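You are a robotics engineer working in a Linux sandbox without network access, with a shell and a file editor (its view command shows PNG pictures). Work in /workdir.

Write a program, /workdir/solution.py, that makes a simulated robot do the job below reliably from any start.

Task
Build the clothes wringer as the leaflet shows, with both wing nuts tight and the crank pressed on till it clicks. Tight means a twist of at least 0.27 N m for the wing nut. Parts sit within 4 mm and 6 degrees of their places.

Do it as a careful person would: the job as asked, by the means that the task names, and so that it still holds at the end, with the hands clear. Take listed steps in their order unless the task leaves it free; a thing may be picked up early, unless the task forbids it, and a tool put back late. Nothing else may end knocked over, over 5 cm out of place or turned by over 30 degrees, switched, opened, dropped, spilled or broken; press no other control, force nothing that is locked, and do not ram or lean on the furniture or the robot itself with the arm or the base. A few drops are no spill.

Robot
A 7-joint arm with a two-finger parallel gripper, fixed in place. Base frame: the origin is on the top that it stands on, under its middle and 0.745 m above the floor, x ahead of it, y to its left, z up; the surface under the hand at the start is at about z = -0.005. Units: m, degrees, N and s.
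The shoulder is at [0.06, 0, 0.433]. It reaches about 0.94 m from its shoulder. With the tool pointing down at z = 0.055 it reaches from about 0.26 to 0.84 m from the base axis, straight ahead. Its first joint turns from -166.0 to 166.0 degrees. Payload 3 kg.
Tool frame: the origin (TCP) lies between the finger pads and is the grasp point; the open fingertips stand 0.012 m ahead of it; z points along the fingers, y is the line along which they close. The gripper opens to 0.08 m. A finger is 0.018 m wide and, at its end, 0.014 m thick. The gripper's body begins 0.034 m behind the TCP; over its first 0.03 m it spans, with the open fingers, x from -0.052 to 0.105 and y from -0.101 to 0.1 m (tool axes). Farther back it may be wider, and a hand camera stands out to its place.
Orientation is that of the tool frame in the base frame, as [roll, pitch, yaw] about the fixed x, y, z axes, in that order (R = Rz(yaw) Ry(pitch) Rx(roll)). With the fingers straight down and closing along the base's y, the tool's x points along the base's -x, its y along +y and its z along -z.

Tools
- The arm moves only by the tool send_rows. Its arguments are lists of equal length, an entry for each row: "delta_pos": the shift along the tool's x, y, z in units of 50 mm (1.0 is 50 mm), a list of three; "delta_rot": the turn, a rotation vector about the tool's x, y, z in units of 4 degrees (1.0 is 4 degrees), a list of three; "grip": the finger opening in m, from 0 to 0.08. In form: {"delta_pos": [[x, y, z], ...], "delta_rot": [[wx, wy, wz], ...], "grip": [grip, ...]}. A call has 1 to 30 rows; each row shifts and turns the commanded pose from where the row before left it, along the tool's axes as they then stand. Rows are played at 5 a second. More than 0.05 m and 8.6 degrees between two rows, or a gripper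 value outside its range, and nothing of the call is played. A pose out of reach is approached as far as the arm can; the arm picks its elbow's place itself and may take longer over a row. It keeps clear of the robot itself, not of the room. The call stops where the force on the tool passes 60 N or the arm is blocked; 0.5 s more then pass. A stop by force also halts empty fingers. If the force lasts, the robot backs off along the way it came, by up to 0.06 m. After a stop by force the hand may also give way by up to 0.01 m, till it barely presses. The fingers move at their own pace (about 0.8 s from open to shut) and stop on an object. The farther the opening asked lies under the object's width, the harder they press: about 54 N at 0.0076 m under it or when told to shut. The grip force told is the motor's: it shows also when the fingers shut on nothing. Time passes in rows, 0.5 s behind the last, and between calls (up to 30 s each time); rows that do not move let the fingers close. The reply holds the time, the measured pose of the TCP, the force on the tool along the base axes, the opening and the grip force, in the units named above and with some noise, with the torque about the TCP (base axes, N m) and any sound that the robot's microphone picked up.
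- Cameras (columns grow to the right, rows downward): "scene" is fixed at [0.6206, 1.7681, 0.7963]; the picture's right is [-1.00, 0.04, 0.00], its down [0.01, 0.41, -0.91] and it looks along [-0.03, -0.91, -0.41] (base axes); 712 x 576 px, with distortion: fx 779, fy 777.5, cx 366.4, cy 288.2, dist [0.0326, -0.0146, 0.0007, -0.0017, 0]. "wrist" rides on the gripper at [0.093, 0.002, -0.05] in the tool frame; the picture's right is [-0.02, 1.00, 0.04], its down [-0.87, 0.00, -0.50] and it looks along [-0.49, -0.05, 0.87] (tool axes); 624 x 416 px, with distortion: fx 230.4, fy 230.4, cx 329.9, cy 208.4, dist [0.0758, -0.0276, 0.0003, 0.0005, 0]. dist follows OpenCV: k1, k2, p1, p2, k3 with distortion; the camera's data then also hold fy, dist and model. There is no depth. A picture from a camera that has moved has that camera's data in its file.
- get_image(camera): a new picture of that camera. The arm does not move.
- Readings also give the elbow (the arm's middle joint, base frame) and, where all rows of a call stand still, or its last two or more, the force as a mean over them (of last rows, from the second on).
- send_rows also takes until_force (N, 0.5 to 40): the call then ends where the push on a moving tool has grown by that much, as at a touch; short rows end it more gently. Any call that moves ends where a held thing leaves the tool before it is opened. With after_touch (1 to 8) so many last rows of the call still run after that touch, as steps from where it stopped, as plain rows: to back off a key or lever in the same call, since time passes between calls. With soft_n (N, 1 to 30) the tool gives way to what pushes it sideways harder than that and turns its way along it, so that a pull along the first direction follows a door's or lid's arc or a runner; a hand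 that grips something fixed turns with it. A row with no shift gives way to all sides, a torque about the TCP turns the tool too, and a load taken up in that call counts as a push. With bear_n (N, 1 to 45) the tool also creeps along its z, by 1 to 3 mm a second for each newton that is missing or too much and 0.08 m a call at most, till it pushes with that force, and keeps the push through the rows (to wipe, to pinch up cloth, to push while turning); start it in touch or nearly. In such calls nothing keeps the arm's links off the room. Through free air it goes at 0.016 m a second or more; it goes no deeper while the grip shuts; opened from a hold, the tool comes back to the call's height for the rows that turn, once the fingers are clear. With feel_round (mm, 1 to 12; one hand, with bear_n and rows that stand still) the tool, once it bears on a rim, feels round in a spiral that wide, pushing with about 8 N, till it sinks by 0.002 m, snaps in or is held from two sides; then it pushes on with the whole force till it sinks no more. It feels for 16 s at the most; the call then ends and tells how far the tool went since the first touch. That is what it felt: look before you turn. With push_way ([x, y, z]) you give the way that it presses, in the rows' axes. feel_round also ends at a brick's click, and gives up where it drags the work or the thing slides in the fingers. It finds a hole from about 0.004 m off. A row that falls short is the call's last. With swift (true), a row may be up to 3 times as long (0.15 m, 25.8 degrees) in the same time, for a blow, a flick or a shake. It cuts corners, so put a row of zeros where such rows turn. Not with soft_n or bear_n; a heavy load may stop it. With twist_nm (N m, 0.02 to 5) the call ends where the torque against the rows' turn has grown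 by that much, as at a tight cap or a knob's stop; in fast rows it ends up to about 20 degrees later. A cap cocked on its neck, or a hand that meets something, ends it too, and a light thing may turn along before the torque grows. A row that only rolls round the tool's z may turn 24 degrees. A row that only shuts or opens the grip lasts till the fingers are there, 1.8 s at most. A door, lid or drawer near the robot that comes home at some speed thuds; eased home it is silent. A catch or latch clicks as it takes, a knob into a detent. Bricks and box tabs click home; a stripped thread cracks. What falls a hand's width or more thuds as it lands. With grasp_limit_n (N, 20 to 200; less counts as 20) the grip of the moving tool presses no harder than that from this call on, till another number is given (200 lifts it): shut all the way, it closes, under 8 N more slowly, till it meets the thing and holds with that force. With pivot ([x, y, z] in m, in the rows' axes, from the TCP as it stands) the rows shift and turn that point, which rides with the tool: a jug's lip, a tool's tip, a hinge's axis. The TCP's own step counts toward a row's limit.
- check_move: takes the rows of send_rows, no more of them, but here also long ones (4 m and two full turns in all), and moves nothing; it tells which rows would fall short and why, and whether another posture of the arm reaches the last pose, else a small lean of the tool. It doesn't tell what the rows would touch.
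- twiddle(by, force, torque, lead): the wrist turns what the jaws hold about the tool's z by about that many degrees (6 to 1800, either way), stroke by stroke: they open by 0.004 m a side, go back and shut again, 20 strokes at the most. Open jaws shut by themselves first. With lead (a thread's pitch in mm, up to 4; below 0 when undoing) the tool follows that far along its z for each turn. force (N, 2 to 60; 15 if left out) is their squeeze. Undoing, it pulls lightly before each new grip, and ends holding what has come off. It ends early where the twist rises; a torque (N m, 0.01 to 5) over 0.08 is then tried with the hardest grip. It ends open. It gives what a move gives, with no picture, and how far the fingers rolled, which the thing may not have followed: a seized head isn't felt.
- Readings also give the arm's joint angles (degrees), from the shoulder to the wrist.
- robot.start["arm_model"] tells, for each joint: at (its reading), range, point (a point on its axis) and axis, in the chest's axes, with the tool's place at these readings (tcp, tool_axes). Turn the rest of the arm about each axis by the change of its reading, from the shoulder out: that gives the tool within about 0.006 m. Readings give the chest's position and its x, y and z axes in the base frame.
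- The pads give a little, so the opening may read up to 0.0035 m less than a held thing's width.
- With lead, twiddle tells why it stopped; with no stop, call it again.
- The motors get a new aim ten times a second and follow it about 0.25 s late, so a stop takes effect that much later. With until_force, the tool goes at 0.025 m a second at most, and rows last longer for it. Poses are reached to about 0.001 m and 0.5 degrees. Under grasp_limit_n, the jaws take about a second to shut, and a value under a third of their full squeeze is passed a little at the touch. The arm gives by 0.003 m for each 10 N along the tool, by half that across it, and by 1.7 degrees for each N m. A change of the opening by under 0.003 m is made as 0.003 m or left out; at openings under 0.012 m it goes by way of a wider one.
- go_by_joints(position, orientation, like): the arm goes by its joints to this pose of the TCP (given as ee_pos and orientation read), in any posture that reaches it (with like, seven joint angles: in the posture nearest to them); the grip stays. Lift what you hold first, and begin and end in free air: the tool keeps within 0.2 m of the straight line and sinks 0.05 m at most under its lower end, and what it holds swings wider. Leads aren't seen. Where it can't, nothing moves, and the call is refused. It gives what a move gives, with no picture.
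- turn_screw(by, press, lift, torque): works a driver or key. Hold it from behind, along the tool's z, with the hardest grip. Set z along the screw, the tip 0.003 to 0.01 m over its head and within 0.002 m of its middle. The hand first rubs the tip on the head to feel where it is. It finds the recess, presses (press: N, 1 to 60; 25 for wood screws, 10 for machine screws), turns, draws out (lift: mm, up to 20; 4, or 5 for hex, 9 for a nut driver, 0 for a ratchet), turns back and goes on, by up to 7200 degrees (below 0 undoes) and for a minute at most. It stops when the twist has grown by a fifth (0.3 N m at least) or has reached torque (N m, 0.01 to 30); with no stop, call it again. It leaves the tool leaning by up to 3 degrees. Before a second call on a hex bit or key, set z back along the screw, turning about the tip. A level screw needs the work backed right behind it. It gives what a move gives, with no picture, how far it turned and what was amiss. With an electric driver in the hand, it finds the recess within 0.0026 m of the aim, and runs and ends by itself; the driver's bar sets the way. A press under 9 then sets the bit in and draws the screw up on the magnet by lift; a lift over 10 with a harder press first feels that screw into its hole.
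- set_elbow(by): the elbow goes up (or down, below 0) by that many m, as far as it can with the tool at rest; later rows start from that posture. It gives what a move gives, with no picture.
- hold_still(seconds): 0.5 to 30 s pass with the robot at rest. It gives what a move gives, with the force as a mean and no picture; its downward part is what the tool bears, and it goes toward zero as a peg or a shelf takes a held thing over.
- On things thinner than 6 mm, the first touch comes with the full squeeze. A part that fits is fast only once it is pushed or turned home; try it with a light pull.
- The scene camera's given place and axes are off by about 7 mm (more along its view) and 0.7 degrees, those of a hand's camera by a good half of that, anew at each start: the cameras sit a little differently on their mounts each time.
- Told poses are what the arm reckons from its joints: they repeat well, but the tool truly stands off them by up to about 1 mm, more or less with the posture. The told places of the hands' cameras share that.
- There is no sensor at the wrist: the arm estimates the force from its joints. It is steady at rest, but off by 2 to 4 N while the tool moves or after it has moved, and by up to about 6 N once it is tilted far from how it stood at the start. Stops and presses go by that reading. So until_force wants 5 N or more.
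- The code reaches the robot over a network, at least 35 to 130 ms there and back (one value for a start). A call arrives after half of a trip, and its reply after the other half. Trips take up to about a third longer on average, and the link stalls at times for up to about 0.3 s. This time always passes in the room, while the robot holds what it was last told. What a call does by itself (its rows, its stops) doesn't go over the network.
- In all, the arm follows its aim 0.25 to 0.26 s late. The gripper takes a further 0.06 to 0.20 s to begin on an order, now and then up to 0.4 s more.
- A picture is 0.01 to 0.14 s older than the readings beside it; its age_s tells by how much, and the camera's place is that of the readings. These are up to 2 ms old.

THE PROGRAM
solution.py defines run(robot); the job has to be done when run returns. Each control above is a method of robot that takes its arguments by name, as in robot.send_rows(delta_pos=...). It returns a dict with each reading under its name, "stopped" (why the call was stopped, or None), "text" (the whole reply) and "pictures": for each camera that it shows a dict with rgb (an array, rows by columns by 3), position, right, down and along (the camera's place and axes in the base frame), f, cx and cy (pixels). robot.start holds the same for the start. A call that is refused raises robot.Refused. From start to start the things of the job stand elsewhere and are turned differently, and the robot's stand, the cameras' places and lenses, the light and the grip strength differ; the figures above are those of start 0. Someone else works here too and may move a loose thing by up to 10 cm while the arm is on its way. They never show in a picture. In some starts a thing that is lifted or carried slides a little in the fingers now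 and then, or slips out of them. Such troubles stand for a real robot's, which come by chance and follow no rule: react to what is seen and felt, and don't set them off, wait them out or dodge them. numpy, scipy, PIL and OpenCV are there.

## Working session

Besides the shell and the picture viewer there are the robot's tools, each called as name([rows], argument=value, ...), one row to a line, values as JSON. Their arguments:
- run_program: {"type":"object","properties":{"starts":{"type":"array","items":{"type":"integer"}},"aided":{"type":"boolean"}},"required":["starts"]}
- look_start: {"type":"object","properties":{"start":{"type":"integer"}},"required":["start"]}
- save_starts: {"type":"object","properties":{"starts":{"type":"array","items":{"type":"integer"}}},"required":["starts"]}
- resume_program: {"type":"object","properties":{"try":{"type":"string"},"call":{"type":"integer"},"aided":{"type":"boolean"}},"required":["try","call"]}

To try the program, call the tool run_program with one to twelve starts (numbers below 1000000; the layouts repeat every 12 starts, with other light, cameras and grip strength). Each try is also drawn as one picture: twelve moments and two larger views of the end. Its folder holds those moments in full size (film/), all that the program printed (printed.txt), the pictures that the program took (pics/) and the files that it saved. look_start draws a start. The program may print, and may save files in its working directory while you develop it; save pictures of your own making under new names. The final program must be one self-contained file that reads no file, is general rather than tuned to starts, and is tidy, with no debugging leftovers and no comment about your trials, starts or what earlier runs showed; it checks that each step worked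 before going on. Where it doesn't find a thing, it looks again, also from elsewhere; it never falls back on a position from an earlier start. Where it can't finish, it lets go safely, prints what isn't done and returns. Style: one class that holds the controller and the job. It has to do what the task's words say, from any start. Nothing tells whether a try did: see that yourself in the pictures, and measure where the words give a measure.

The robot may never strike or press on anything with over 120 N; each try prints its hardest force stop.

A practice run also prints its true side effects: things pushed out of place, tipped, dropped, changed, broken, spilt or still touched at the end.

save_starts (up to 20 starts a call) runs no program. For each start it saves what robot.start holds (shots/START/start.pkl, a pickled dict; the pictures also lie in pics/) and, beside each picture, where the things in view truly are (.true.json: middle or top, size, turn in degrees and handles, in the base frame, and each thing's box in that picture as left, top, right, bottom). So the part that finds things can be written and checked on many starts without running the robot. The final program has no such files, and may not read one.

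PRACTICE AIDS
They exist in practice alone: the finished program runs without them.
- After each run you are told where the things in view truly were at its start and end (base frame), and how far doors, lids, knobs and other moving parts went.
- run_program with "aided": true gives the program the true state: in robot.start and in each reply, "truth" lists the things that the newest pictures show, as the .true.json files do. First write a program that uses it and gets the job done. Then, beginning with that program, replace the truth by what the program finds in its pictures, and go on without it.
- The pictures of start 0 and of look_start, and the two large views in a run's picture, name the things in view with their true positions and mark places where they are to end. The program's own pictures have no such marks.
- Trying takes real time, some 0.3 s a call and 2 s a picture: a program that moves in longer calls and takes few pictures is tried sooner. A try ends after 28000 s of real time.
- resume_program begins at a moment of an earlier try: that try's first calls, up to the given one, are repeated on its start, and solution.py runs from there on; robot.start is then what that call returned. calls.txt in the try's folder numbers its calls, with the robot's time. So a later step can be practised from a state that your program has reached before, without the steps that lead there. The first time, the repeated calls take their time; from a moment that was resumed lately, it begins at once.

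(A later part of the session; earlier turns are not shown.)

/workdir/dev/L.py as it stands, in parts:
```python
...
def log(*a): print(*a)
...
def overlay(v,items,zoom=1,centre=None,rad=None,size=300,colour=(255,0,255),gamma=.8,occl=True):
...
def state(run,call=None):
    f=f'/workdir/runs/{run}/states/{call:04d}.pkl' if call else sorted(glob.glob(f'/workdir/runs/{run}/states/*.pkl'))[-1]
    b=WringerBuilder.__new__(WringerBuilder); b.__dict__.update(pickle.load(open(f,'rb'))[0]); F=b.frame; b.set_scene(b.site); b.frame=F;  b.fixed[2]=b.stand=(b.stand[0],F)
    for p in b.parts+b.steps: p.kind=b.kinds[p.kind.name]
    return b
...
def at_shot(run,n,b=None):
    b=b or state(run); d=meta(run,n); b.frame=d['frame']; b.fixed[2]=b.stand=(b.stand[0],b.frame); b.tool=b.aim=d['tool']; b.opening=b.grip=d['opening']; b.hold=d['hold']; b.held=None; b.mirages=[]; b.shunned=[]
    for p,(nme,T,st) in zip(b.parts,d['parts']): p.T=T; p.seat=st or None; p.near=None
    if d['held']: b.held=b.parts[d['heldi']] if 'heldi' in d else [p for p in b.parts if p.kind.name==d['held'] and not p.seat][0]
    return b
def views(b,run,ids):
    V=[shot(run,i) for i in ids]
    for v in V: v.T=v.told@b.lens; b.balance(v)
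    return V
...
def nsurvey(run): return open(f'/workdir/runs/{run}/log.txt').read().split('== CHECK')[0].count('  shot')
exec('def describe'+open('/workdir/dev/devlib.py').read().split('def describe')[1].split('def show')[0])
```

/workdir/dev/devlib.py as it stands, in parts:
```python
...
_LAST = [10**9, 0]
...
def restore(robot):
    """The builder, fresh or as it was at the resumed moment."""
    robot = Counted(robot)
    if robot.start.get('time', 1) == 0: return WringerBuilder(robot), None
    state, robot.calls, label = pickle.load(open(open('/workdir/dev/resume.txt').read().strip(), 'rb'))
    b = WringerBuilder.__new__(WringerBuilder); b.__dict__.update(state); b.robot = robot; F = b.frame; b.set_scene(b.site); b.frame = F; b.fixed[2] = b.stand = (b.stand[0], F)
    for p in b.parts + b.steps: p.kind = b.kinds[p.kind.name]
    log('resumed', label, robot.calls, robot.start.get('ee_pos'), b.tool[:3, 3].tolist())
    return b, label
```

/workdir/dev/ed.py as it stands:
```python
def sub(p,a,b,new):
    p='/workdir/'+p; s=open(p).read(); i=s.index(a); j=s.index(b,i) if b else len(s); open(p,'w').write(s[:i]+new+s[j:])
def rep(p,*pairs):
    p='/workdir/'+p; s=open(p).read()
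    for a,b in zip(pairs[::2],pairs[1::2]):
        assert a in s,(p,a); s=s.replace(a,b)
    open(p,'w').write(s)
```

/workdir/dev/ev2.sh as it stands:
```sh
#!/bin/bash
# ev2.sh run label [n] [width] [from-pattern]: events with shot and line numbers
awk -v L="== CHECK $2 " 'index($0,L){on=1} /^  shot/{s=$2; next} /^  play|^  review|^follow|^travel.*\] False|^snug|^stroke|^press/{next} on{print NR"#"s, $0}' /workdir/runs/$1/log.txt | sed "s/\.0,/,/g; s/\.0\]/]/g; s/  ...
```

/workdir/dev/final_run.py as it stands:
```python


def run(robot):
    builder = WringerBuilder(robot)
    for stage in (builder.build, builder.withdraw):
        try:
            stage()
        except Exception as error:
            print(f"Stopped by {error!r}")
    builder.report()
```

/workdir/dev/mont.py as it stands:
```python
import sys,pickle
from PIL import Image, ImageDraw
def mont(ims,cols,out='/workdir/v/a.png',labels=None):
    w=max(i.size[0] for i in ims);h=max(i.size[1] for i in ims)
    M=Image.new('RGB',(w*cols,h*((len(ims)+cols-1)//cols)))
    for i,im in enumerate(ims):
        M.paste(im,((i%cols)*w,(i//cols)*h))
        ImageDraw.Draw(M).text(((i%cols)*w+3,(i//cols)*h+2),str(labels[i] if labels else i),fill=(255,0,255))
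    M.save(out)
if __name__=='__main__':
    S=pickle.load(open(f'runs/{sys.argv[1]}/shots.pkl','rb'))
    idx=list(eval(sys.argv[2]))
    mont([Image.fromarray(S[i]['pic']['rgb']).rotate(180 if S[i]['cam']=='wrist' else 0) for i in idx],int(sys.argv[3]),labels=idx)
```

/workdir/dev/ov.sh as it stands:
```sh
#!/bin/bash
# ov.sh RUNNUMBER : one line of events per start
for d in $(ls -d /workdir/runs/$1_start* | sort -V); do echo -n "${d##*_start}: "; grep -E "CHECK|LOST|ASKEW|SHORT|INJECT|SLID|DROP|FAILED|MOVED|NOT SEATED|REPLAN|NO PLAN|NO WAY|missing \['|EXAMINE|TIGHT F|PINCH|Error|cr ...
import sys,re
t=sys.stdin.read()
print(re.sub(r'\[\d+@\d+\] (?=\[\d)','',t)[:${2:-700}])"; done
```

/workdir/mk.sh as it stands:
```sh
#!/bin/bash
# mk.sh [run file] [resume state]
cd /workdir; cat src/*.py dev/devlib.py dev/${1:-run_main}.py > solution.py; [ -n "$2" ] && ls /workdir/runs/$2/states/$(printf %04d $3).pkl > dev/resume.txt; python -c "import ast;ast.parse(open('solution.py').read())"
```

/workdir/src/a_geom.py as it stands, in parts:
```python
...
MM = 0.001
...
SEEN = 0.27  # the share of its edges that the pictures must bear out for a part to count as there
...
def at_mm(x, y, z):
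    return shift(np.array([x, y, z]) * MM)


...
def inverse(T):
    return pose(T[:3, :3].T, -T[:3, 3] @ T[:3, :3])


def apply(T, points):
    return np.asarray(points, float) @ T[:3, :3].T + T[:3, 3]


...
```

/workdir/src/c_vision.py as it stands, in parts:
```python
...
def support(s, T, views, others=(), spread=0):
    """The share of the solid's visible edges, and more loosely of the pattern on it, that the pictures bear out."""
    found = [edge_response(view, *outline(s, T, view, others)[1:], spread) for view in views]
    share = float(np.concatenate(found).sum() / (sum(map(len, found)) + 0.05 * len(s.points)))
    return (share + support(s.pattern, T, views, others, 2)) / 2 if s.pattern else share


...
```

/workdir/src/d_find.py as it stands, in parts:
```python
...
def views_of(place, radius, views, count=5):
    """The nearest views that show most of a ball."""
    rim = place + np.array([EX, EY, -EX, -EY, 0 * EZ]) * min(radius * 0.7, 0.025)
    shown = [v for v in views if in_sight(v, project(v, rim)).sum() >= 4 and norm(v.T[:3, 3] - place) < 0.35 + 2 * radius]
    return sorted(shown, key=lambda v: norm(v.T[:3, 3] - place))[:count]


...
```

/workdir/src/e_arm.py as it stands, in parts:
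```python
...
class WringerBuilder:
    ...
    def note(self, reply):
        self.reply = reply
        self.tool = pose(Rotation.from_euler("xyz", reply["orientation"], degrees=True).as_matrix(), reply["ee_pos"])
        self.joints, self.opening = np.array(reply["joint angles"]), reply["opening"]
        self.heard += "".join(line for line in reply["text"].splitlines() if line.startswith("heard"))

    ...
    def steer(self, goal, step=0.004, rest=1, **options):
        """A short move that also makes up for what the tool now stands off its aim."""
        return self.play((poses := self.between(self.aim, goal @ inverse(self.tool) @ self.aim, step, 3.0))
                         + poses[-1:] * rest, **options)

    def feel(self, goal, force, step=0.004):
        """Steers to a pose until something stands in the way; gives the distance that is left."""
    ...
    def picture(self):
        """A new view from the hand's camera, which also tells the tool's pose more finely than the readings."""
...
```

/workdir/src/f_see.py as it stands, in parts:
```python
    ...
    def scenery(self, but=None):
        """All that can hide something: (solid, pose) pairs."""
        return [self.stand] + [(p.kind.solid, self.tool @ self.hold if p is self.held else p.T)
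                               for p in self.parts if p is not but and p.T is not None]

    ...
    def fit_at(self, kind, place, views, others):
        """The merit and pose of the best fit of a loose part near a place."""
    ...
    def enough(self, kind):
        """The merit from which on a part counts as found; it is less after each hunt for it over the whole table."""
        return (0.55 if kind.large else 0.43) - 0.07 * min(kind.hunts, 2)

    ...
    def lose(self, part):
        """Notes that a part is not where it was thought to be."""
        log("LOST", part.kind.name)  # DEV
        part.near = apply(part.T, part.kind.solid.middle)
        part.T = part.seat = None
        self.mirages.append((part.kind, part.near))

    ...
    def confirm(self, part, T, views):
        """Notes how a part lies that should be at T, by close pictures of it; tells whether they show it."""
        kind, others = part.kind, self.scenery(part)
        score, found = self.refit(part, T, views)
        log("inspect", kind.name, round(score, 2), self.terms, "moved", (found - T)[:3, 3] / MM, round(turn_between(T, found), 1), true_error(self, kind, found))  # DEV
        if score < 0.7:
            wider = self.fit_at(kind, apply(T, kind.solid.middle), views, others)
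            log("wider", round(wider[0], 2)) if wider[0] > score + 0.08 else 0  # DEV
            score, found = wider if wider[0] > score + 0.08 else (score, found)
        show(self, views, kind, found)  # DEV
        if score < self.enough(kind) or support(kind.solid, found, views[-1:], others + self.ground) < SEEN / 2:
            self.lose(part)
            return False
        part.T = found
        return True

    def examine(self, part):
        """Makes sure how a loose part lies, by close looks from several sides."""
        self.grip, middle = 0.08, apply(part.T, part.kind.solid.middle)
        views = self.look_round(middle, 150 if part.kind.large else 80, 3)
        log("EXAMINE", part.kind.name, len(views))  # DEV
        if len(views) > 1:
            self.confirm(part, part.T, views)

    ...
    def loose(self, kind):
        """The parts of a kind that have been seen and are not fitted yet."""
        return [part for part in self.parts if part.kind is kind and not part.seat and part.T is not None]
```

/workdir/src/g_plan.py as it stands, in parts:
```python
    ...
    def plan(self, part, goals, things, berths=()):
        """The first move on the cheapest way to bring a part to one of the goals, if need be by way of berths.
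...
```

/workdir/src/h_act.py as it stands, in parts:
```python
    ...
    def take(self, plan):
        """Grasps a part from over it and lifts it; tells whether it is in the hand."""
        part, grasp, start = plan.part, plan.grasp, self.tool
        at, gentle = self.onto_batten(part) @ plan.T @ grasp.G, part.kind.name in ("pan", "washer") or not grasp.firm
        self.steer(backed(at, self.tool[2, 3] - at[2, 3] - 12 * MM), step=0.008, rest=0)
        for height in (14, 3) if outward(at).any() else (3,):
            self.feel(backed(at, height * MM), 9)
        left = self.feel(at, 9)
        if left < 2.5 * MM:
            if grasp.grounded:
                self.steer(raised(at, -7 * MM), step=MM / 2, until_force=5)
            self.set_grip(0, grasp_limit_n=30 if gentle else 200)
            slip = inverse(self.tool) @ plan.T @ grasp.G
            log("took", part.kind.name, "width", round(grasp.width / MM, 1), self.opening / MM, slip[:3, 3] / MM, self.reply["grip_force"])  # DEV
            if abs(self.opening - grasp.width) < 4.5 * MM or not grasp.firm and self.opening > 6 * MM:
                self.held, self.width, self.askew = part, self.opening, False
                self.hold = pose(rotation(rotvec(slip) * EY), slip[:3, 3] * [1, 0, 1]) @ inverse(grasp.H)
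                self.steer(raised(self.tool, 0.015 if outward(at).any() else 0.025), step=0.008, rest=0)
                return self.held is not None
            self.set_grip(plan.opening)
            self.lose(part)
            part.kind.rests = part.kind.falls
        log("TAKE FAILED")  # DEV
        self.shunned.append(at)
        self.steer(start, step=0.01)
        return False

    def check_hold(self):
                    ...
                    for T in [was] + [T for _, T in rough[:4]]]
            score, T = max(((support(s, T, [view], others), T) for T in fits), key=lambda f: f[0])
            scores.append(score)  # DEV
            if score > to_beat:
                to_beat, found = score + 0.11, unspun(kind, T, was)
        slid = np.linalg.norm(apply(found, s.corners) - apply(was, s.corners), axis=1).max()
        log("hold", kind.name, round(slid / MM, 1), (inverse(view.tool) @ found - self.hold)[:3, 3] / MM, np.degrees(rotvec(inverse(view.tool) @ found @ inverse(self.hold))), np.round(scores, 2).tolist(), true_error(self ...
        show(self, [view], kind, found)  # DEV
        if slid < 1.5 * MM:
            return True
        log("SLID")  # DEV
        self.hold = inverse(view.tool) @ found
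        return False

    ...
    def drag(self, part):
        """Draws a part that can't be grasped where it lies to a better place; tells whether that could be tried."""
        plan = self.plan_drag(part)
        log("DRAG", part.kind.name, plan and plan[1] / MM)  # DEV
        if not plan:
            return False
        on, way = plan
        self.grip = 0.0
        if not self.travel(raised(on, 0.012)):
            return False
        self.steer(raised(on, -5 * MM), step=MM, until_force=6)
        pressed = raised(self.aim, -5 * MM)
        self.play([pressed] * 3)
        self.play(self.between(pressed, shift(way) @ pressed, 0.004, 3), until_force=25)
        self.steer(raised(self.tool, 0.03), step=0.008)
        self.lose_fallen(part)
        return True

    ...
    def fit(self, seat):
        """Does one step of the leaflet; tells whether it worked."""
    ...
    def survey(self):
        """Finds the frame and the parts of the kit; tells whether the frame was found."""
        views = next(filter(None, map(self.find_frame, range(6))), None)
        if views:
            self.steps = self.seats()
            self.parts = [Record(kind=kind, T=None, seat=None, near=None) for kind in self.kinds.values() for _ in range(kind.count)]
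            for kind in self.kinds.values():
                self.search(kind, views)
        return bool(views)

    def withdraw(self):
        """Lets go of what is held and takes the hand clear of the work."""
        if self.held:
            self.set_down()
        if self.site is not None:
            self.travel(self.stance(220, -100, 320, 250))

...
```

```bash
cd /workdir; d=$(ls -d runs/*_start43 | tail -1); grep -n -m1 -A7 "^DRAG" $d/log.txt | cut -c1-130; bash dev/ov.sh $(basename $d | cut -c1-3)
```

```text
24:DRAG bar [-52.  30.   0.]
25-travel [-392.7  -69.5   35.9] [167, 110] False
26-  play 8  at [-392.6  -69.4   41.2] err [-0.1  0.1  0.3] 0.1 [2.2, 0.3, 0.7] open 0.0 q [-76.0, 81.0, 13.0, 49.0, -32.0, 34.0, 
27-  play 3 {'until_force': 10} at [-392.9  -69.1   35.3] err [-0.5 -0.1 -0.3] 0.18 [0.3, 0.5, 0.1] open 0.0 q [-75.0, 83.0, 13.0,
28-  play 20 {'until_force': 6} at [-393.2  -69.5   26.1] err [-0.5 -0.6  6.9] 0.28 [1.6, 0.8, 1.7] open 0.0 q [-75.0, 85.0, 13.0,
29-  play 3  at [-394.7  -69.9   25.6] err [ 0.1 -1.6  4.5] 0.22 [-1.2, 4.3, 9.2] open 0.0 q [-75.0, 86.0, 13.0, 44.0, -31.0, 34.0
30-  play 18 {'until_force': 25} at [-371.8  -13.6   21.1] err [0.2 0.1 0. ] 0.57 [1.9, 0.1, -0.2] open 0.0 q [-79.0, 73.0, 8.0, 6
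31-  play 7  at [-371.9  -13.3   50.4] err [-0.1  0.1 -0.7] 0.57 [1.7, 0.0, -1.5] open 0.0 q [-79.0, 68.0, 9.0, 73.0, -34.0, 23.0,
43: [9@259] pinch-bar EXAMINE bar 3 NO PLAN bar EXAMINE bar 3 NO PLAN bar SLID RTTF SLID [17@685] EXAMINE crank 3 [18@743] 
```

```bash
cd /workdir; bash dev/ev2.sh 034_start43 9 40 140 | grep -E "SEEK|plan|took|hold|DRAG" | head -14; bash dev/ev2.sh 034_start43 17 8 140; sed -i 's/pressed = raised(self.aim, -5 \* MM)/pressed = raised(self.aim, -6 * MM)/' src/h_act.py; ./mk.sh run_main 031_start39 573
```

```text
3# plan bar m2 c19.5 at [-443. -6.5 -3.1] up [0. 0. 1.] l15 h318 > l18 h188 drop 0 w39 G[26.9 11.3 22.7] PINCH
24#5 DRAG bar [-52. 30. 0.]
44#9 SEEK bar 4 [((0.84),([-486.7,-106.4,-4.4])),((0.61),([11.9,-279.7,15.3])),((0.54),([-299.5,-283.1,12.5]))]
57#12 DRAG bar [-30. 52. 0.]
77#16 SEEK bar 4 [((0.87),([-441.1,-68.8,-2.3])),((0.54),([-272.9,-282.1,13.2])),((0.45),([-608.9,-92.9,16. ]))]
78#16 plan bar m1 c8.6 at [-441.1 -68.8 -2.3] up [0.1 -0. 1. ] l28 h19 > l31 h180 drop 0 w16 G[36.2 0. 26.9] 
91#18 took bar width 15.7 16.1 [-0.3 -0.9 0.8] 67.1
98#19 hold bar 1.8 [0.2 0.4 0.1] [-0.1 0.7 0.3] [0.52,0.53] TRUE[0.4 0.1 0.2] TRUE[0.4 -0.3 0.2]
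106#20 hold bar 0.3 [-0. 0.1 -0. ] [0.1 -0. -0.1] [0.52,0.53] TRUE[-1. 0.4 0.3] TRUE[-1. 0.5 0.3]
110#20 plan bar m1 c8.6 at [-441.5 -69.3 -2.4] up [0.1 -0. 1. ] l28 h18 > l31 h180 drop 0 w16 G[36.2 0. 26.9] 
123#22 took bar width 15.7 16.1 [-0.2 -0.1 -0.3] 66.9
130#23 hold bar 1.3 [0.2 0.2 0. ] [0.3 0.5 -0.1] [0.53,0.55] TRUE[-0. 0.6 -0. ] TRUE[0. 0.4 0.1]
136#24 hold bar 2.0 [0.2 0. 0. ] [0.5 0.8 -0.1] [0.52,0.55] TRUE[0. 0.2 0.2] TRUE[0. 0.1 0.3]
144#25 plan washer m1 c6.6 at [367. -160.6 6.9] up [0. 0. 1.] l8 h271 > l8 h240 drop 7 w21 G[1.1 0. 9.4] 
659#63 == CHECK 17 call 685 real 1630 cpu 35 sim 1313.4
669#66 EXAMINE crank 3
670#66 inspect crank 0.76 (0.56,0.89,0.23) moved [0.4 -0.7 -0.1] 1.4 TRUE[-0. 0.8 -0.1]
671#66 plan crank m3 c35.4 at [146.3 -205.2 8.9] up [-0.3 1. 0. ] l0 h360 > l16 h9 drop 3 w18 G[1.8 3.8 9.1] 
678#68 inspect crank 0.69 (0.52,0.88,0.27) moved [-0. -0.2 1. ] 0.7 TRUE[-0.2 0.9 0.5]
683#68 took crank width 18.3 17.9 [-0.1 -0.1 0.5] 67.1
688#69 hold crank 0.4 [-0.1 0.1 0. ] [0.2 -0.3 0.1] [0.33,0.36] TRUE[-0.3 1.1 -0.2] TRUE[-0.3 1.1 -0. ]
692#69 plan crank m2 c20.9 at [248.9 -146.5 8.9] up [0. 1. 0.] l30 h99 > l61 h286 drop 0 w16 G[35.8 6.9 52.4] 
```

```bash
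cd /workdir; sed -i 's/        if slid < 1.5 \* MM:/        if slid < max(1.5 * MM, 0.025 * s.radius):/' src/h_act.py; ./mk.sh run_main 031_start39 573
```

```text
(no output)
```

resume_program(try="031_start39", call=573, aided=true)

```text
start 39: the program ran to its end; ended at 1348 s after 134 calls; force stops 0; side effects: none; picture: runs/035_start39/film.png
truly, at the start (base frame, m): drip pan middle [0.624, 0.22, 0.011], turned -44.0 degrees; drive roller middle [0.71, -0.005, 0.024], turned 137.0 degrees; top roller middle [0.647, 0.04, 0.024], turned 137.0 degrees; top bar middle [0.867, -0.046, 0.015], turned -123.0 degrees; feed shelf middle [0.469, 0.383, 0.013], turned -32.0 degrees; bearing fork middle [0.328, 0.325, 0.031], turned 83.0 degrees; pressure block middle [0.227, 0.255, 0.013], turned 176.0 degrees; coil spring middle [0.179, 0.47, 0.001], turned -172.0 degrees; cloth guide middle [0.151, 0.297, 0.012], turned -6.0 degrees; steel washer middle [0.24, 0.461, 0.01], turned -51.0 degrees; bearing fork middle [0.303, 0.265, 0.031], turned -58.0 degrees; pressure block middle [0.368, 0.376, 0.013], turned 48.0 degrees; coil spring middle [0.131, 0.454, 0.001], turned 1.0 degrees; cloth guide middle [0.166, 0.341, 0.012], turned 123.0 degrees; steel washer middle [0.296, 0.52, 0.01], turned -59.0 degrees; wringer crank middle [0.464, 0.293, 0.01], turned 54.0 degrees
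truly, at the end (base frame, m): drip pan middle [0.462, 0.132, 0.023], turned -43.0 degrees; drive roller middle [0.456, 0.138, 0.06], turned 47.0 degrees; top roller middle [0.464, 0.132, 0.098], turned 47.0 degrees; top bar middle [0.461, 0.133, 0.156], turned -43.0 degrees; feed shelf middle [0.497, 0.171, 0.07], turned -43.0 degrees; bearing fork middle [0.385, 0.203, 0.074], turned -43.0 degrees; pressure block middle [0.538, 0.062, 0.117], turned 137.0 degrees; coil spring middle [0.384, 0.204, 0.13], turned 160.0 degrees; cloth guide middle [0.448, 0.217, 0.086], turned -28.0 degrees; steel washer middle [0.524, 0.047, 0.154], turned -156.0 degrees; bearing fork middle [0.538, 0.062, 0.074], turned 137.0 degrees; pressure block middle [0.384, 0.204, 0.117], turned -43.0 degrees; cloth guide middle [0.547, 0.126, 0.086], turned 53.0 degrees; steel washer middle [0.399, 0.219, 0.154], turned -96.0 degrees; wringer crank middle [0.349, 0.237, 0.042], turned 47.0 degrees; wing nut middle [0.524, 0.046, 0.166], turned -104.0 degrees
```

```bash
cd /workdir; grep -m1 -A11 "^left" runs/035_start39/log.txt | sed 's/ q \[.*\]//' | cut -c1-150
```

```text
left 2.9 of 6.8 [0. 0. 0.] TRUE[-0.1 -0.6 -0.5] tilt 24
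  shot 3 call 589 real 1845 cpu 5 sim 1126.6
hold shelf 0.4 [-0.1  0.1 -0.2] [-0.2 -0.1  0.1] [0.63, 0.64] TRUE[-0.4 -0.3 -0.6] tilt 24 TRUE[-0.3 -0.4 -0.4] tilt 24
  play 2  at [  0.1 -60.   99. ] err [ 0.1  0.4 -0.3] 0.1 [1.2, 2.5, -4.1] open 0.0406 
  play 6 {'until_force': 8} at [ -0.1 -65.4 107.3] err [-0.4 -0.3  0.1] 0.0 [-0.7, 0.2, -0.9] open 0.0403 
  play 6 {'until_force': 8} at [  0.3 -73.6 101.9] err [-0.3  0.   0.7] 0.1 [-1.8, 0.6, -2.1] open 0.0403 
  play 6 {'until_force': 8} at [  0.3 -67.3  92.8] err [-0.3  0.2  0.1] 0.2 [0.1, 0.4, -2.4] open 0.0403 
  play 6 {'until_force': 8} at [  0.  -73.4 101.1] err [-0.1  0.2 -0.1] 0.4 [-2.1, 0.9, -2.6] open 0.0403 
  play 7  at [ -0.1 -85.4 117.5] err [-0.2  0.1  0.4] 0.14 [-0.6, 0.4, -3.9] open 0.0403 
  shot 4 call 596 real 1861 cpu 6 sim 1137.1
follow 1 0.36 0.38 [ 0.4 -0.1 -0. ] 0.06
seen shelf 1 [0.7, 0.7, 0.55] [-0.3 -0.2 -0.4] 0.4 merit 0.49 seat TRUE[ 0.8 -1.  -0. ] tilt 0
```

```bash
cd /workdir; cat > dev/run_x.py <<'E'
def run(robot):
    b, label = restore(robot)
    seat = b.steps[14]; seat.tilts = (28,)
    grip = b.set_grip
    def set_grip(o, **k):
        grip(o, **k)
        if o > 0.03:
            b.note(b.robot.hold_still(seconds=1.5)); b.picture(); print([(t['centre'], t.get('tilt')) for t in b.robot.truth if 'shelf' in t['name']])
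    b.set_grip = set_grip
    print(b.fit(seat))
E
./mk.sh run_x 031_start39 573
```

```text
(no output)
```

resume_program(try="031_start39", call=573, aided=true)

```text
start 39: the program ran to its end; ended at 1138 s after 27 calls; force stops 0; side effects: none; picture: runs/036_start39/film.png
truly, at the start (base frame, m): drip pan middle [0.624, 0.22, 0.011], turned -44.0 degrees; drive roller middle [0.71, -0.005, 0.024], turned 137.0 degrees; top roller middle [0.647, 0.04, 0.024], turned 137.0 degrees; top bar middle [0.867, -0.046, 0.015], turned -123.0 degrees; feed shelf middle [0.469, 0.383, 0.013], turned -32.0 degrees; bearing fork middle [0.328, 0.325, 0.031], turned 83.0 degrees; pressure block middle [0.227, 0.255, 0.013], turned 176.0 degrees; coil spring middle [0.179, 0.47, 0.001], turned -172.0 degrees; cloth guide middle [0.151, 0.297, 0.012], turned -6.0 degrees; steel washer middle [0.24, 0.461, 0.01], turned -51.0 degrees; bearing fork middle [0.303, 0.265, 0.031], turned -58.0 degrees; pressure block middle [0.368, 0.376, 0.013], turned 48.0 degrees; coil spring middle [0.131, 0.454, 0.001], turned 1.0 degrees; cloth guide middle [0.166, 0.341, 0.012], turned 123.0 degrees; steel washer middle [0.296, 0.52, 0.01], turned -59.0 degrees; wringer crank middle [0.464, 0.293, 0.01], turned 54.0 degrees
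truly, at the end (base frame, m): drip pan middle [0.462, 0.132, 0.023], turned -43.0 degrees; drive roller middle [0.454, 0.139, 0.06], turned 47.0 degrees; top roller middle [0.462, 0.133, 0.098], turned 47.0 degrees; top bar middle [0.461, 0.133, 0.156], turned -43.0 degrees; feed shelf middle [0.497, 0.172, 0.07], turned -43.0 degrees; bearing fork middle [0.385, 0.203, 0.074], turned -43.0 degrees; coil spring middle [0.385, 0.204, 0.13], turned 160.0 degrees; cloth guide middle [0.151, 0.297, 0.012], turned -6.0 degrees; bearing fork middle [0.539, 0.062, 0.074], turned 137.0 degrees; pressure block middle [0.385, 0.204, 0.117], turned -43.0 degrees; cloth guide middle [0.166, 0.342, 0.012], turned 123.0 degrees; steel washer middle [0.399, 0.219, 0.154], turned -96.0 degrees; wringer crank middle [0.464, 0.293, 0.01], turned 54.0 degrees; wing nut middle [0.523, 0.046, 0.166], turned -104.0 degrees; wing nut middle [0.399, 0.219, 0.166], turned -109.0 degrees; wringer frame middle [0.471, 0.143, 0.085], turned 137.0 degrees
[([0.497, 0.172, 0.081], 9)]
True
```

```bash
cd /workdir; cat > dev/run_x.py <<'E'
def run(robot):
    b, label = restore(robot)
    b.note(b.robot.hold_still(seconds=1.5)); b.aim, b.grip = b.tool, b.opening
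    def tell(): b.picture(); print([(t['centre'], t.get('tilt')) for t in b.robot.truth if 'shelf' in t['name']], b.reply['ft_force'])
    tell()
    here, downhill = b.tool, -9 * np.sign(b.tool[2, 1])
    for y, z in ((0, -10), (downhill, -10), (downhill, 0), (downhill, -10)):
        b.feel(here @ at_mm(0, y, z), 8); tell()
E
./mk.sh run_x 031_start39 573
```

```text
(no output)
```

resume_program(try="031_start39", call=591, aided=true)

```text
start 39: the program ran to its end; ended at 1138 s after 10 calls; force stops 0; side effects: the hand isn't clear of wr feed; picture: runs/037_start39/film.png
truly, at the start (base frame, m): drip pan middle [0.624, 0.22, 0.011], turned -44.0 degrees; drive roller middle [0.71, -0.005, 0.024], turned 137.0 degrees; top roller middle [0.647, 0.04, 0.024], turned 137.0 degrees; top bar middle [0.867, -0.046, 0.015], turned -123.0 degrees; feed shelf middle [0.469, 0.383, 0.013], turned -32.0 degrees; bearing fork middle [0.328, 0.325, 0.031], turned 83.0 degrees; pressure block middle [0.227, 0.255, 0.013], turned 176.0 degrees; coil spring middle [0.179, 0.47, 0.001], turned -172.0 degrees; cloth guide middle [0.151, 0.297, 0.012], turned -6.0 degrees; steel washer middle [0.24, 0.461, 0.01], turned -51.0 degrees; bearing fork middle [0.303, 0.265, 0.031], turned -58.0 degrees; pressure block middle [0.368, 0.376, 0.013], turned 48.0 degrees; coil spring middle [0.131, 0.454, 0.001], turned 1.0 degrees; cloth guide middle [0.166, 0.341, 0.012], turned 123.0 degrees; steel washer middle [0.296, 0.52, 0.01], turned -59.0 degrees; wringer crank middle [0.464, 0.293, 0.01], turned 54.0 degrees
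truly, at the end (base frame, m): drip pan middle [0.462, 0.132, 0.023], turned -43.0 degrees; drive roller middle [0.454, 0.139, 0.06], turned 47.0 degrees; top roller middle [0.462, 0.133, 0.098], turned 47.0 degrees; top bar middle [0.461, 0.133, 0.156], turned -43.0 degrees; feed shelf middle [0.497, 0.172, 0.07], turned -43.0 degrees; bearing fork middle [0.385, 0.203, 0.074], turned -43.0 degrees; pressure block middle [0.538, 0.063, 0.117], turned 137.0 degrees; coil spring middle [0.385, 0.204, 0.13], turned 160.0 degrees; cloth guide middle [0.151, 0.297, 0.012], turned -6.0 degrees; bearing fork middle [0.539, 0.062, 0.074], turned 137.0 degrees; pressure block middle [0.385, 0.204, 0.117], turned -43.0 degrees; coil spring middle [0.538, 0.062, 0.13], turned -31.0 degrees; cloth guide middle [0.166, 0.342, 0.012], turned 123.0 degrees; steel washer middle [0.399, 0.219, 0.154], turned -96.0 degrees; wringer crank middle [0.464, 0.293, 0.01], turned 54.0 degrees; wing nut middle [0.399, 0.219, 0.166], turned -109.0 degrees
[([0.498, 0.173, 0.094], 25)] [-1.6, 1.6, -0.9]
[([0.498, 0.173, 0.094], 25)] [-1.4, 0.9, -3.0]
[([0.498, 0.173, 0.094], 25)] [-1.5, -0.2, -0.2]
[([0.497, 0.172, 0.07], 0)] [-1.1, 0.4, -3.4]
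[([0.497, 0.172, 0.07], 0)] [-1.8, 1.3, -2.4]
```

```bash
cd /workdir; grep -E "shot 6[67] " runs/031_start46/log.txt; cat > dev/run_x.py <<'E'
def run(robot):
    b, label = restore(robot)
    b.note(b.robot.hold_still(seconds=0.5)); b.aim, b.grip = b.tool, b.opening
    p = b.loose(b.kinds['washer'])[0]; b.lose(p); p.kind.rests = p.kind.falls
    print(b.fit(b.steps[11])); b.withdraw()
E
./mk.sh run_x 031_start46 249
```

```text
  shot 66 call 253 real 1082 cpu 114 sim 501.8
  shot 67 call 261 real 1117 cpu 115 sim 518.7
```

resume_program(try="031_start46", call=259, aided=true)

```text
start 46: the program ran to its end; ended at 1241 s after 369 calls; force stops 0; side effects: none; picture: runs/038_start46/film.png
truly, at the start (base frame, m): drip pan middle [0.685, 0.152, 0.014], turned -45.0 degrees; drive roller middle [0.748, -0.071, 0.026], turned -47.0 degrees; top roller middle [0.69, -0.021, 0.026], turned -47.0 degrees; top bar middle [0.834, -0.203, 0.019], turned 168.0 degrees; feed shelf middle [0.54, 0.324, 0.015], turned -47.0 degrees; bearing fork middle [0.465, 0.44, 0.033], turned 76.0 degrees; pressure block middle [0.37, 0.404, 0.015], turned -70.0 degrees; coil spring middle [0.148, 0.377, 0.004], turned 17.0 degrees; cloth guide middle [0.423, 0.387, 0.014], turned 53.0 degrees; steel washer middle [0.324, 0.424, 0.012], turned -55.0 degrees; bearing fork middle [0.211, 0.285, 0.033], turned -50.0 degrees; pressure block middle [0.317, 0.301, 0.015], turned -151.0 degrees; coil spring middle [0.243, 0.468, 0.004], turned -148.0 degrees; cloth guide middle [0.402, 0.321, 0.014], turned 97.0 degrees; steel washer middle [0.38, 0.473, 0.012], turned 153.0 degrees; wringer crank middle [0.487, 0.253, 0.012], turned 60.0 degrees
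truly, at the end (base frame, m): drip pan middle [0.515, 0.084, 0.025], turned -47.0 degrees; drive roller middle [0.51, 0.09, 0.062], turned 43.0 degrees; top roller middle [0.516, 0.084, 0.099], turned 42.0 degrees; top bar middle [0.516, 0.084, 0.155], turned -47.0 degrees; feed shelf middle [0.54, 0.324, 0.015], turned -47.0 degrees; bearing fork middle [0.447, 0.159, 0.075], turned -47.0 degrees; pressure block middle [0.447, 0.158, 0.117], turned 133.0 degrees; cloth guide middle [0.423, 0.387, 0.014], turned 53.0 degrees; steel washer middle [0.32, 0.424, 0.013], turned -137.0 degrees; bearing fork middle [0.585, 0.008, 0.075], turned -47.0 degrees; pressure block middle [0.586, 0.008, 0.117], turned 133.0 degrees; coil spring middle [0.448, 0.158, 0.13], turned -173.0 degrees; cloth guide middle [0.402, 0.321, 0.014], turned 97.0 degrees; steel washer middle [0.462, 0.172, 0.154], turned -117.0 degrees; wringer crank middle [0.487, 0.253, 0.012], turned 60.0 degrees; wing nut middle [0.454, 0.336, 0.01], turned -44.0 degrees
False
```

```bash
cd /workdir; sed -i 's/index(\$0,L){on=1}/index($0,L)||\/^resumed\/{on=1}/' dev/ev2.sh; bash dev/ev2.sh 038_start46 11 30 140 resumed
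```

```text
1# resumed 11 249 [0.3231,0.4272,0.0453] [0.4633,0.1723,0.197]
2# LOST washer
20#4 SEEK washer 4 [((0.44),([139.8,-12.8,-0.5])),((0.44),([139.9,-12.7,-0.5])),((0.22),([382.2,-86.8,10. ]))]
30#7 EXAMINE washer 3
31#7 inspect washer 0.04 (0.07,0.09,0.09) moved [1.4 -1.3 -0. ] 0.0 TRUE[35.5 6.9 -149.5]
32#7 wider 0.16
33#7 LOST washer
34#7 NO PLAN washer
52#11 SEEK washer 4 [((0.34),([193.8,-154. ,10. ])),((0.31),([382. ,-86.3,10.1]))]
99#24 SEEK washer 13 [((0.42),([-283.3,-109.1,9.8])),((0.36),([-335.2,-127. ,14.5])),((0.36),([-208. ,-109.7,9.9]))]
109#27 EXAMINE washer 3
110#27 inspect washer 0.35 (0.28,0.38,0.13) moved [0. 0. 0.] 0.0 TRUE[-385.2 -90.8 -140.7]
111#27 LOST washer
112#27 NO PLAN washer
125#31 SEEK washer 4 [((0.18),([-284.6,-110.2,9.8]))]
171#44 SEEK washer 13 [((0.43),([-331.4,-122.8,17.6])),((0.38),([-211.6,-109.2,9.8])),((0.34),([-274.5,3.2,9.9]))]
181#47 EXAMINE washer 3
182#47 inspect washer 0.25 (0.25,0.29,0.28) moved [0. 0. 0.] 0.0 TRUE[-433.9 -104.5 -132.9]
183#47 wider 0.33
184#47 plan washer m1 c4.0 at [-331.3 -125.6 9.8] up [-1. 0. 0.] l20 h227 > l20 h47 drop 0 w19 G[-7. 4.4 -4.6] PINCH
191#49 inspect washer 0.14 (0.17,0.08,0.24) moved [-0.8 0.3 -3.8] 10.0 TRUE[-432.8 -107. -144.4]
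192#49 wider 0.23
193#49 LOST washer
206#53 SEEK washer 4 [((0.2),([-284.6,-110.2,9.8])),((0.19),([-331.7,-126. ,9.8]))]
252#66 SEEK washer 13 [((0.46),([-240.7,-109.1,9.8])),((0.39),([-330.8,-122.8,17.6])),((0.29),([383.1,-86.3,2.7]))]
262#69 EXAMINE washer 3
263#69 inspect washer 0.3 (0.22,0.44,0.15) moved [-0.9 -0.4 0. ] 1.1 TRUE[-342.1 -89.8 -140.6]
264#69 plan washer m1 c2.7 at [-240.4 -108.2 9.9] up [-1. -0. 0.] l0 h287 > l0 h242 drop 0 w21 G[-7.5 0.7 -3.5] PINCH
271#71 inspect washer 0.13 (0.13,0.19,0.1) moved [0.2 0.2 -0. ] 5.5 TRUE[-342. -90. -140.7]
272#71 LOST washer
```

```bash
cd /workdir/dev; cat > e1.py <<'E'
from L import *
import L,collections
L.log=lambda *a:0
ims=[]
b=at_shot('031_start46',70); k=b.kinds['washer']; k.rests=k.falls
for ids in ([1,2,3,4],[8,9,10,11]):
    V=views(b,'038_start46',ids); c=apply(b.site,np.array([382,-86.5,10])*MM); W=views_of(c,.011,V)
    m,T=b.fit_at(k,c,V,b.scenery()); print(m,b.terms,apply(inverse(b.site),T[:3,3])/MM,T[:3,2]@b.site[:3,:3],[round(support(k.solid,T,[v],b.ground),2) for v in W])
    for v in W: ims.append(overlay(v,[(k.solid,T),b.rests],centre=T[:3,3],rad=.025,size=240))
mont(ims,4)
E
python e1.py
```

```text
0.3786623049815061 (0.18, 0.52, 0.48) [382.22 -86.76  10.09] [ 1.   -0.01  0.  ] [0.47, 0.25, 0.25, 0.49]
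0.4635112325471594 (0.36, 0.56, 0.27) [381.95 -86.28  10.09] [ 1.   -0.08  0.  ] [0.38, 0.34]
```

View /workdir/v/a.png

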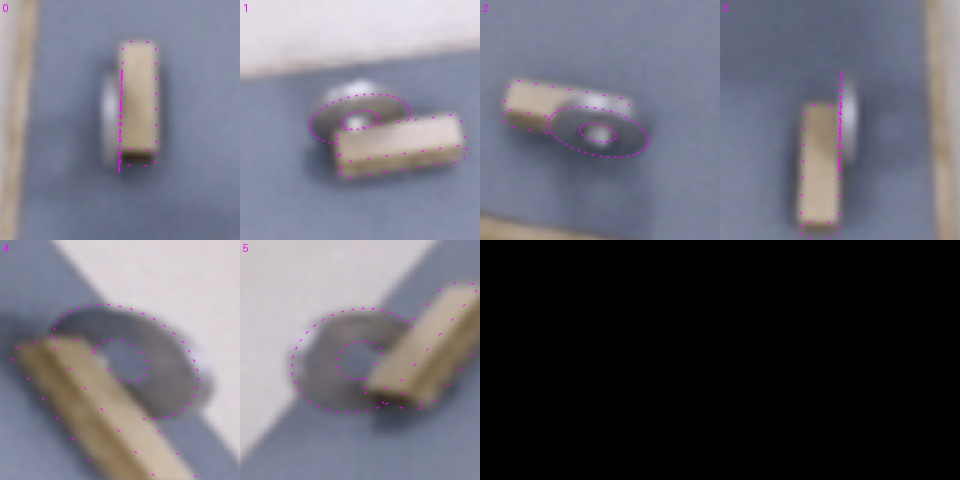

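```bash
cd /workdir/dev; cat > e2.py <<'E'
from ed import *
rep('src/h_act.py','''            self.set_grip(plan.opening)
            self.lose(part)
            part.kind.rests = part.kind.falls
        log("TAKE FAILED")  # DEV
        self.shunned.append(at)
        self.steer(start, step=0.01)
        return False
''','''            part.felt, part.kind.rests = self.opening > MM, part.kind.falls
            self.set_grip(plan.opening)
        log("TAKE FAILED")  # DEV
        self.shunned.append(at)
        self.steer(start, step=0.01)
        self.examine(part)
        return False
''',
'self.held, self.width, self.askew = part, self.opening, False','self.held, self.width, self.askew, part.felt = part, self.opening, False, False',
'''            self.parts = [Record(kind=kind, T=None, seat=None, near=None) for kind in self.kinds.values() for _ in range(kind.count)]''',
'''            self.parts = [Record(kind=kind, T=None, seat=None, near=None, felt=False)
                          for kind in self.kinds.values() for _ in range(kind.count)]''')
rep('src/f_see.py','''        part.T = part.seat = None
''','''        part.T, part.seat, part.felt = None, None, False
''',
'''        if score < self.enough(kind) or support(''','''        least = SEEN if part.felt else self.enough(kind)
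        if score < least or support(''')
rep('dev/devlib.py',"    log('resumed'","    for p in b.parts: p.felt = False\n    log('resumed'")
rep('dev/L.py',"    for p in b.parts+b.steps: p.kind=b.kinds[p.kind.name]","    for p in b.parts+b.steps: p.kind=b.kinds[p.kind.name]; p.felt=False")
rep('dev/run_x.py',"b.lose(p); p.kind.rests = p.kind.falls","p.felt = True; p.kind.rests = p.kind.falls; b.examine(p); _LAST[:] = b.robot.calls, 120")
E
python e2.py; cd ..; ./mk.sh run_x 031_start46 249
```

```text
(no output)
```

```bash
cd /workdir && ls && ls runs | tail -20 && wc -l src/*.py && cat mk.sh final.sh && cat dev/run_x.py
```

```text
bak
dev
final.sh
mk.sh
pics
runs
shots
solution.py
src
start0
v
030_start35
031_start36
031_start37
031_start38
031_start39
031_start40
031_start41
031_start42
031_start43
031_start44
031_start45
031_start46
031_start47
033_start43
034_start43
035_start39
036_start39
037_start39
038_start46
x
   191 src/a_geom.py
   127 src/b_shapes.py
   186 src/b_tkinds.py
   226 src/c_vision.py
   106 src/d_find.py
   152 src/e_arm.py
   289 src/f_see.py
   280 src/g_plan.py
   439 src/h_act.py
  1996 total
#!/bin/bash
# mk.sh [run file] [resume state]
cd /workdir; cat src/*.py dev/devlib.py dev/${1:-run_main}.py > solution.py; [ -n "$2" ] && ls /workdir/runs/$2/states/$(printf %04d $3).pkl > dev/resume.txt; python -c "import ast;ast.parse(open('solution.py').read())"
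#!/bin/bash
cd /workdir; cat src/*.py dev/final_run.py | grep -v '# DEV$' > solution.py; python -c "import ast;ast.parse(open('solution.py').read())"; grep -n "log(\"\|DEV\|show(" solution.py; wc -l solution.py; awk 'length>130' solution.py | wc -l
def run(robot):
    b, label = restore(robot)
    b.note(b.robot.hold_still(seconds=0.5)); b.aim, b.grip = b.tool, b.opening
    p = b.loose(b.kinds['washer'])[0]; p.felt = True; p.kind.rests = p.kind.falls; b.examine(p); _LAST[:] = b.robot.calls, 120
    print(b.fit(b.steps[11])); b.withdraw()
```

resume_program(try="031_start46", call=259, aided=true)

```text
start 46: the program crashed; ended at 757 s after 128 calls; force stops 0; side effects: none; picture: runs/039_start46/film.png
truly, at the start (base frame, m): drip pan middle [0.685, 0.152, 0.014], turned -45.0 degrees; drive roller middle [0.748, -0.071, 0.026], turned -47.0 degrees; top roller middle [0.69, -0.021, 0.026], turned -47.0 degrees; top bar middle [0.834, -0.203, 0.019], turned 168.0 degrees; feed shelf middle [0.54, 0.324, 0.015], turned -47.0 degrees; bearing fork middle [0.465, 0.44, 0.033], turned 76.0 degrees; pressure block middle [0.37, 0.404, 0.015], turned -70.0 degrees; coil spring middle [0.148, 0.377, 0.004], turned 17.0 degrees; cloth guide middle [0.423, 0.387, 0.014], turned 53.0 degrees; steel washer middle [0.324, 0.424, 0.012], turned -55.0 degrees; bearing fork middle [0.211, 0.285, 0.033], turned -50.0 degrees; pressure block middle [0.317, 0.301, 0.015], turned -151.0 degrees; coil spring middle [0.243, 0.468, 0.004], turned -148.0 degrees; cloth guide middle [0.402, 0.321, 0.014], turned 97.0 degrees; steel washer middle [0.38, 0.473, 0.012], turned 153.0 degrees; wringer crank middle [0.487, 0.253, 0.012], turned 60.0 degrees
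truly, at the end (base frame, m): drip pan middle [0.515, 0.084, 0.025], turned -47.0 degrees; drive roller middle [0.51, 0.09, 0.062], turned 43.0 degrees; top roller middle [0.516, 0.084, 0.099], turned 42.0 degrees; top bar middle [0.516, 0.084, 0.155], turned -47.0 degrees; feed shelf middle [0.54, 0.324, 0.015], turned -47.0 degrees; bearing fork middle [0.447, 0.159, 0.075], turned -47.0 degrees; pressure block middle [0.447, 0.158, 0.117], turned 133.0 degrees; cloth guide middle [0.423, 0.387, 0.014], turned 53.0 degrees; steel washer middle [0.32, 0.424, 0.013], turned -137.0 degrees; bearing fork middle [0.585, 0.008, 0.075], turned -47.0 degrees; pressure block middle [0.586, 0.008, 0.117], turned 133.0 degrees; coil spring middle [0.448, 0.158, 0.13], turned -173.0 degrees; cloth guide middle [0.402, 0.321, 0.014], turned 97.0 degrees; steel washer middle [0.462, 0.172, 0.154], turned -117.0 degrees; wringer crank middle [0.487, 0.253, 0.012], turned 60.0 degrees; wing nut middle [0.454, 0.336, 0.01], turned -44.0 degrees
Traceback (most recent call last):
  File "solution.py", line 2079, in run
    print(b.fit(b.steps[11])); b.withdraw()
          ~~~~~^^^^^^^^^^^^^
  File "solution.py", line 1944, in fit
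    self.hunt(seat.kind)
    ~~~~~~~~~^^^^^^^^^^^
  File "solution.py", line 1273, in hunt
    seek(self.look_from([(x + aside[0], y + aside[1], *rest) for x, y, *rest in SURVEY]))
         ~~~~~~~~~~~~~~^^^^^^^^^^^^^^^^^^^^^^^^^^^^^^^^^^^^^^^^^^^^^^^^^^^^^^^^^^^^^^^^^
  File "solution.py", line 1067, in look_from
    return [self.picture() for stance in stances if self.travel(self.stance(*stance))]
            ~~~~~~~~~~~~^^
  File "solution.py", line 979, in picture
    picture = self.robot.get_image(camera="wrist")["pictures"]["wrist"]
              ~~~~~~~~~~~~~~~~~~~~^^^^^^^^^^^^^^^^
  File "solution.py", line 2041, in call
    if self.calls - _LAST[0] > _LAST[1]: _LAST[0] = 10**9; raise RuntimeError('step cap')
                                                           ^^^^^^^^^^^^^^^^^^^^^^^^^^^^^^
RuntimeError: step cap
```

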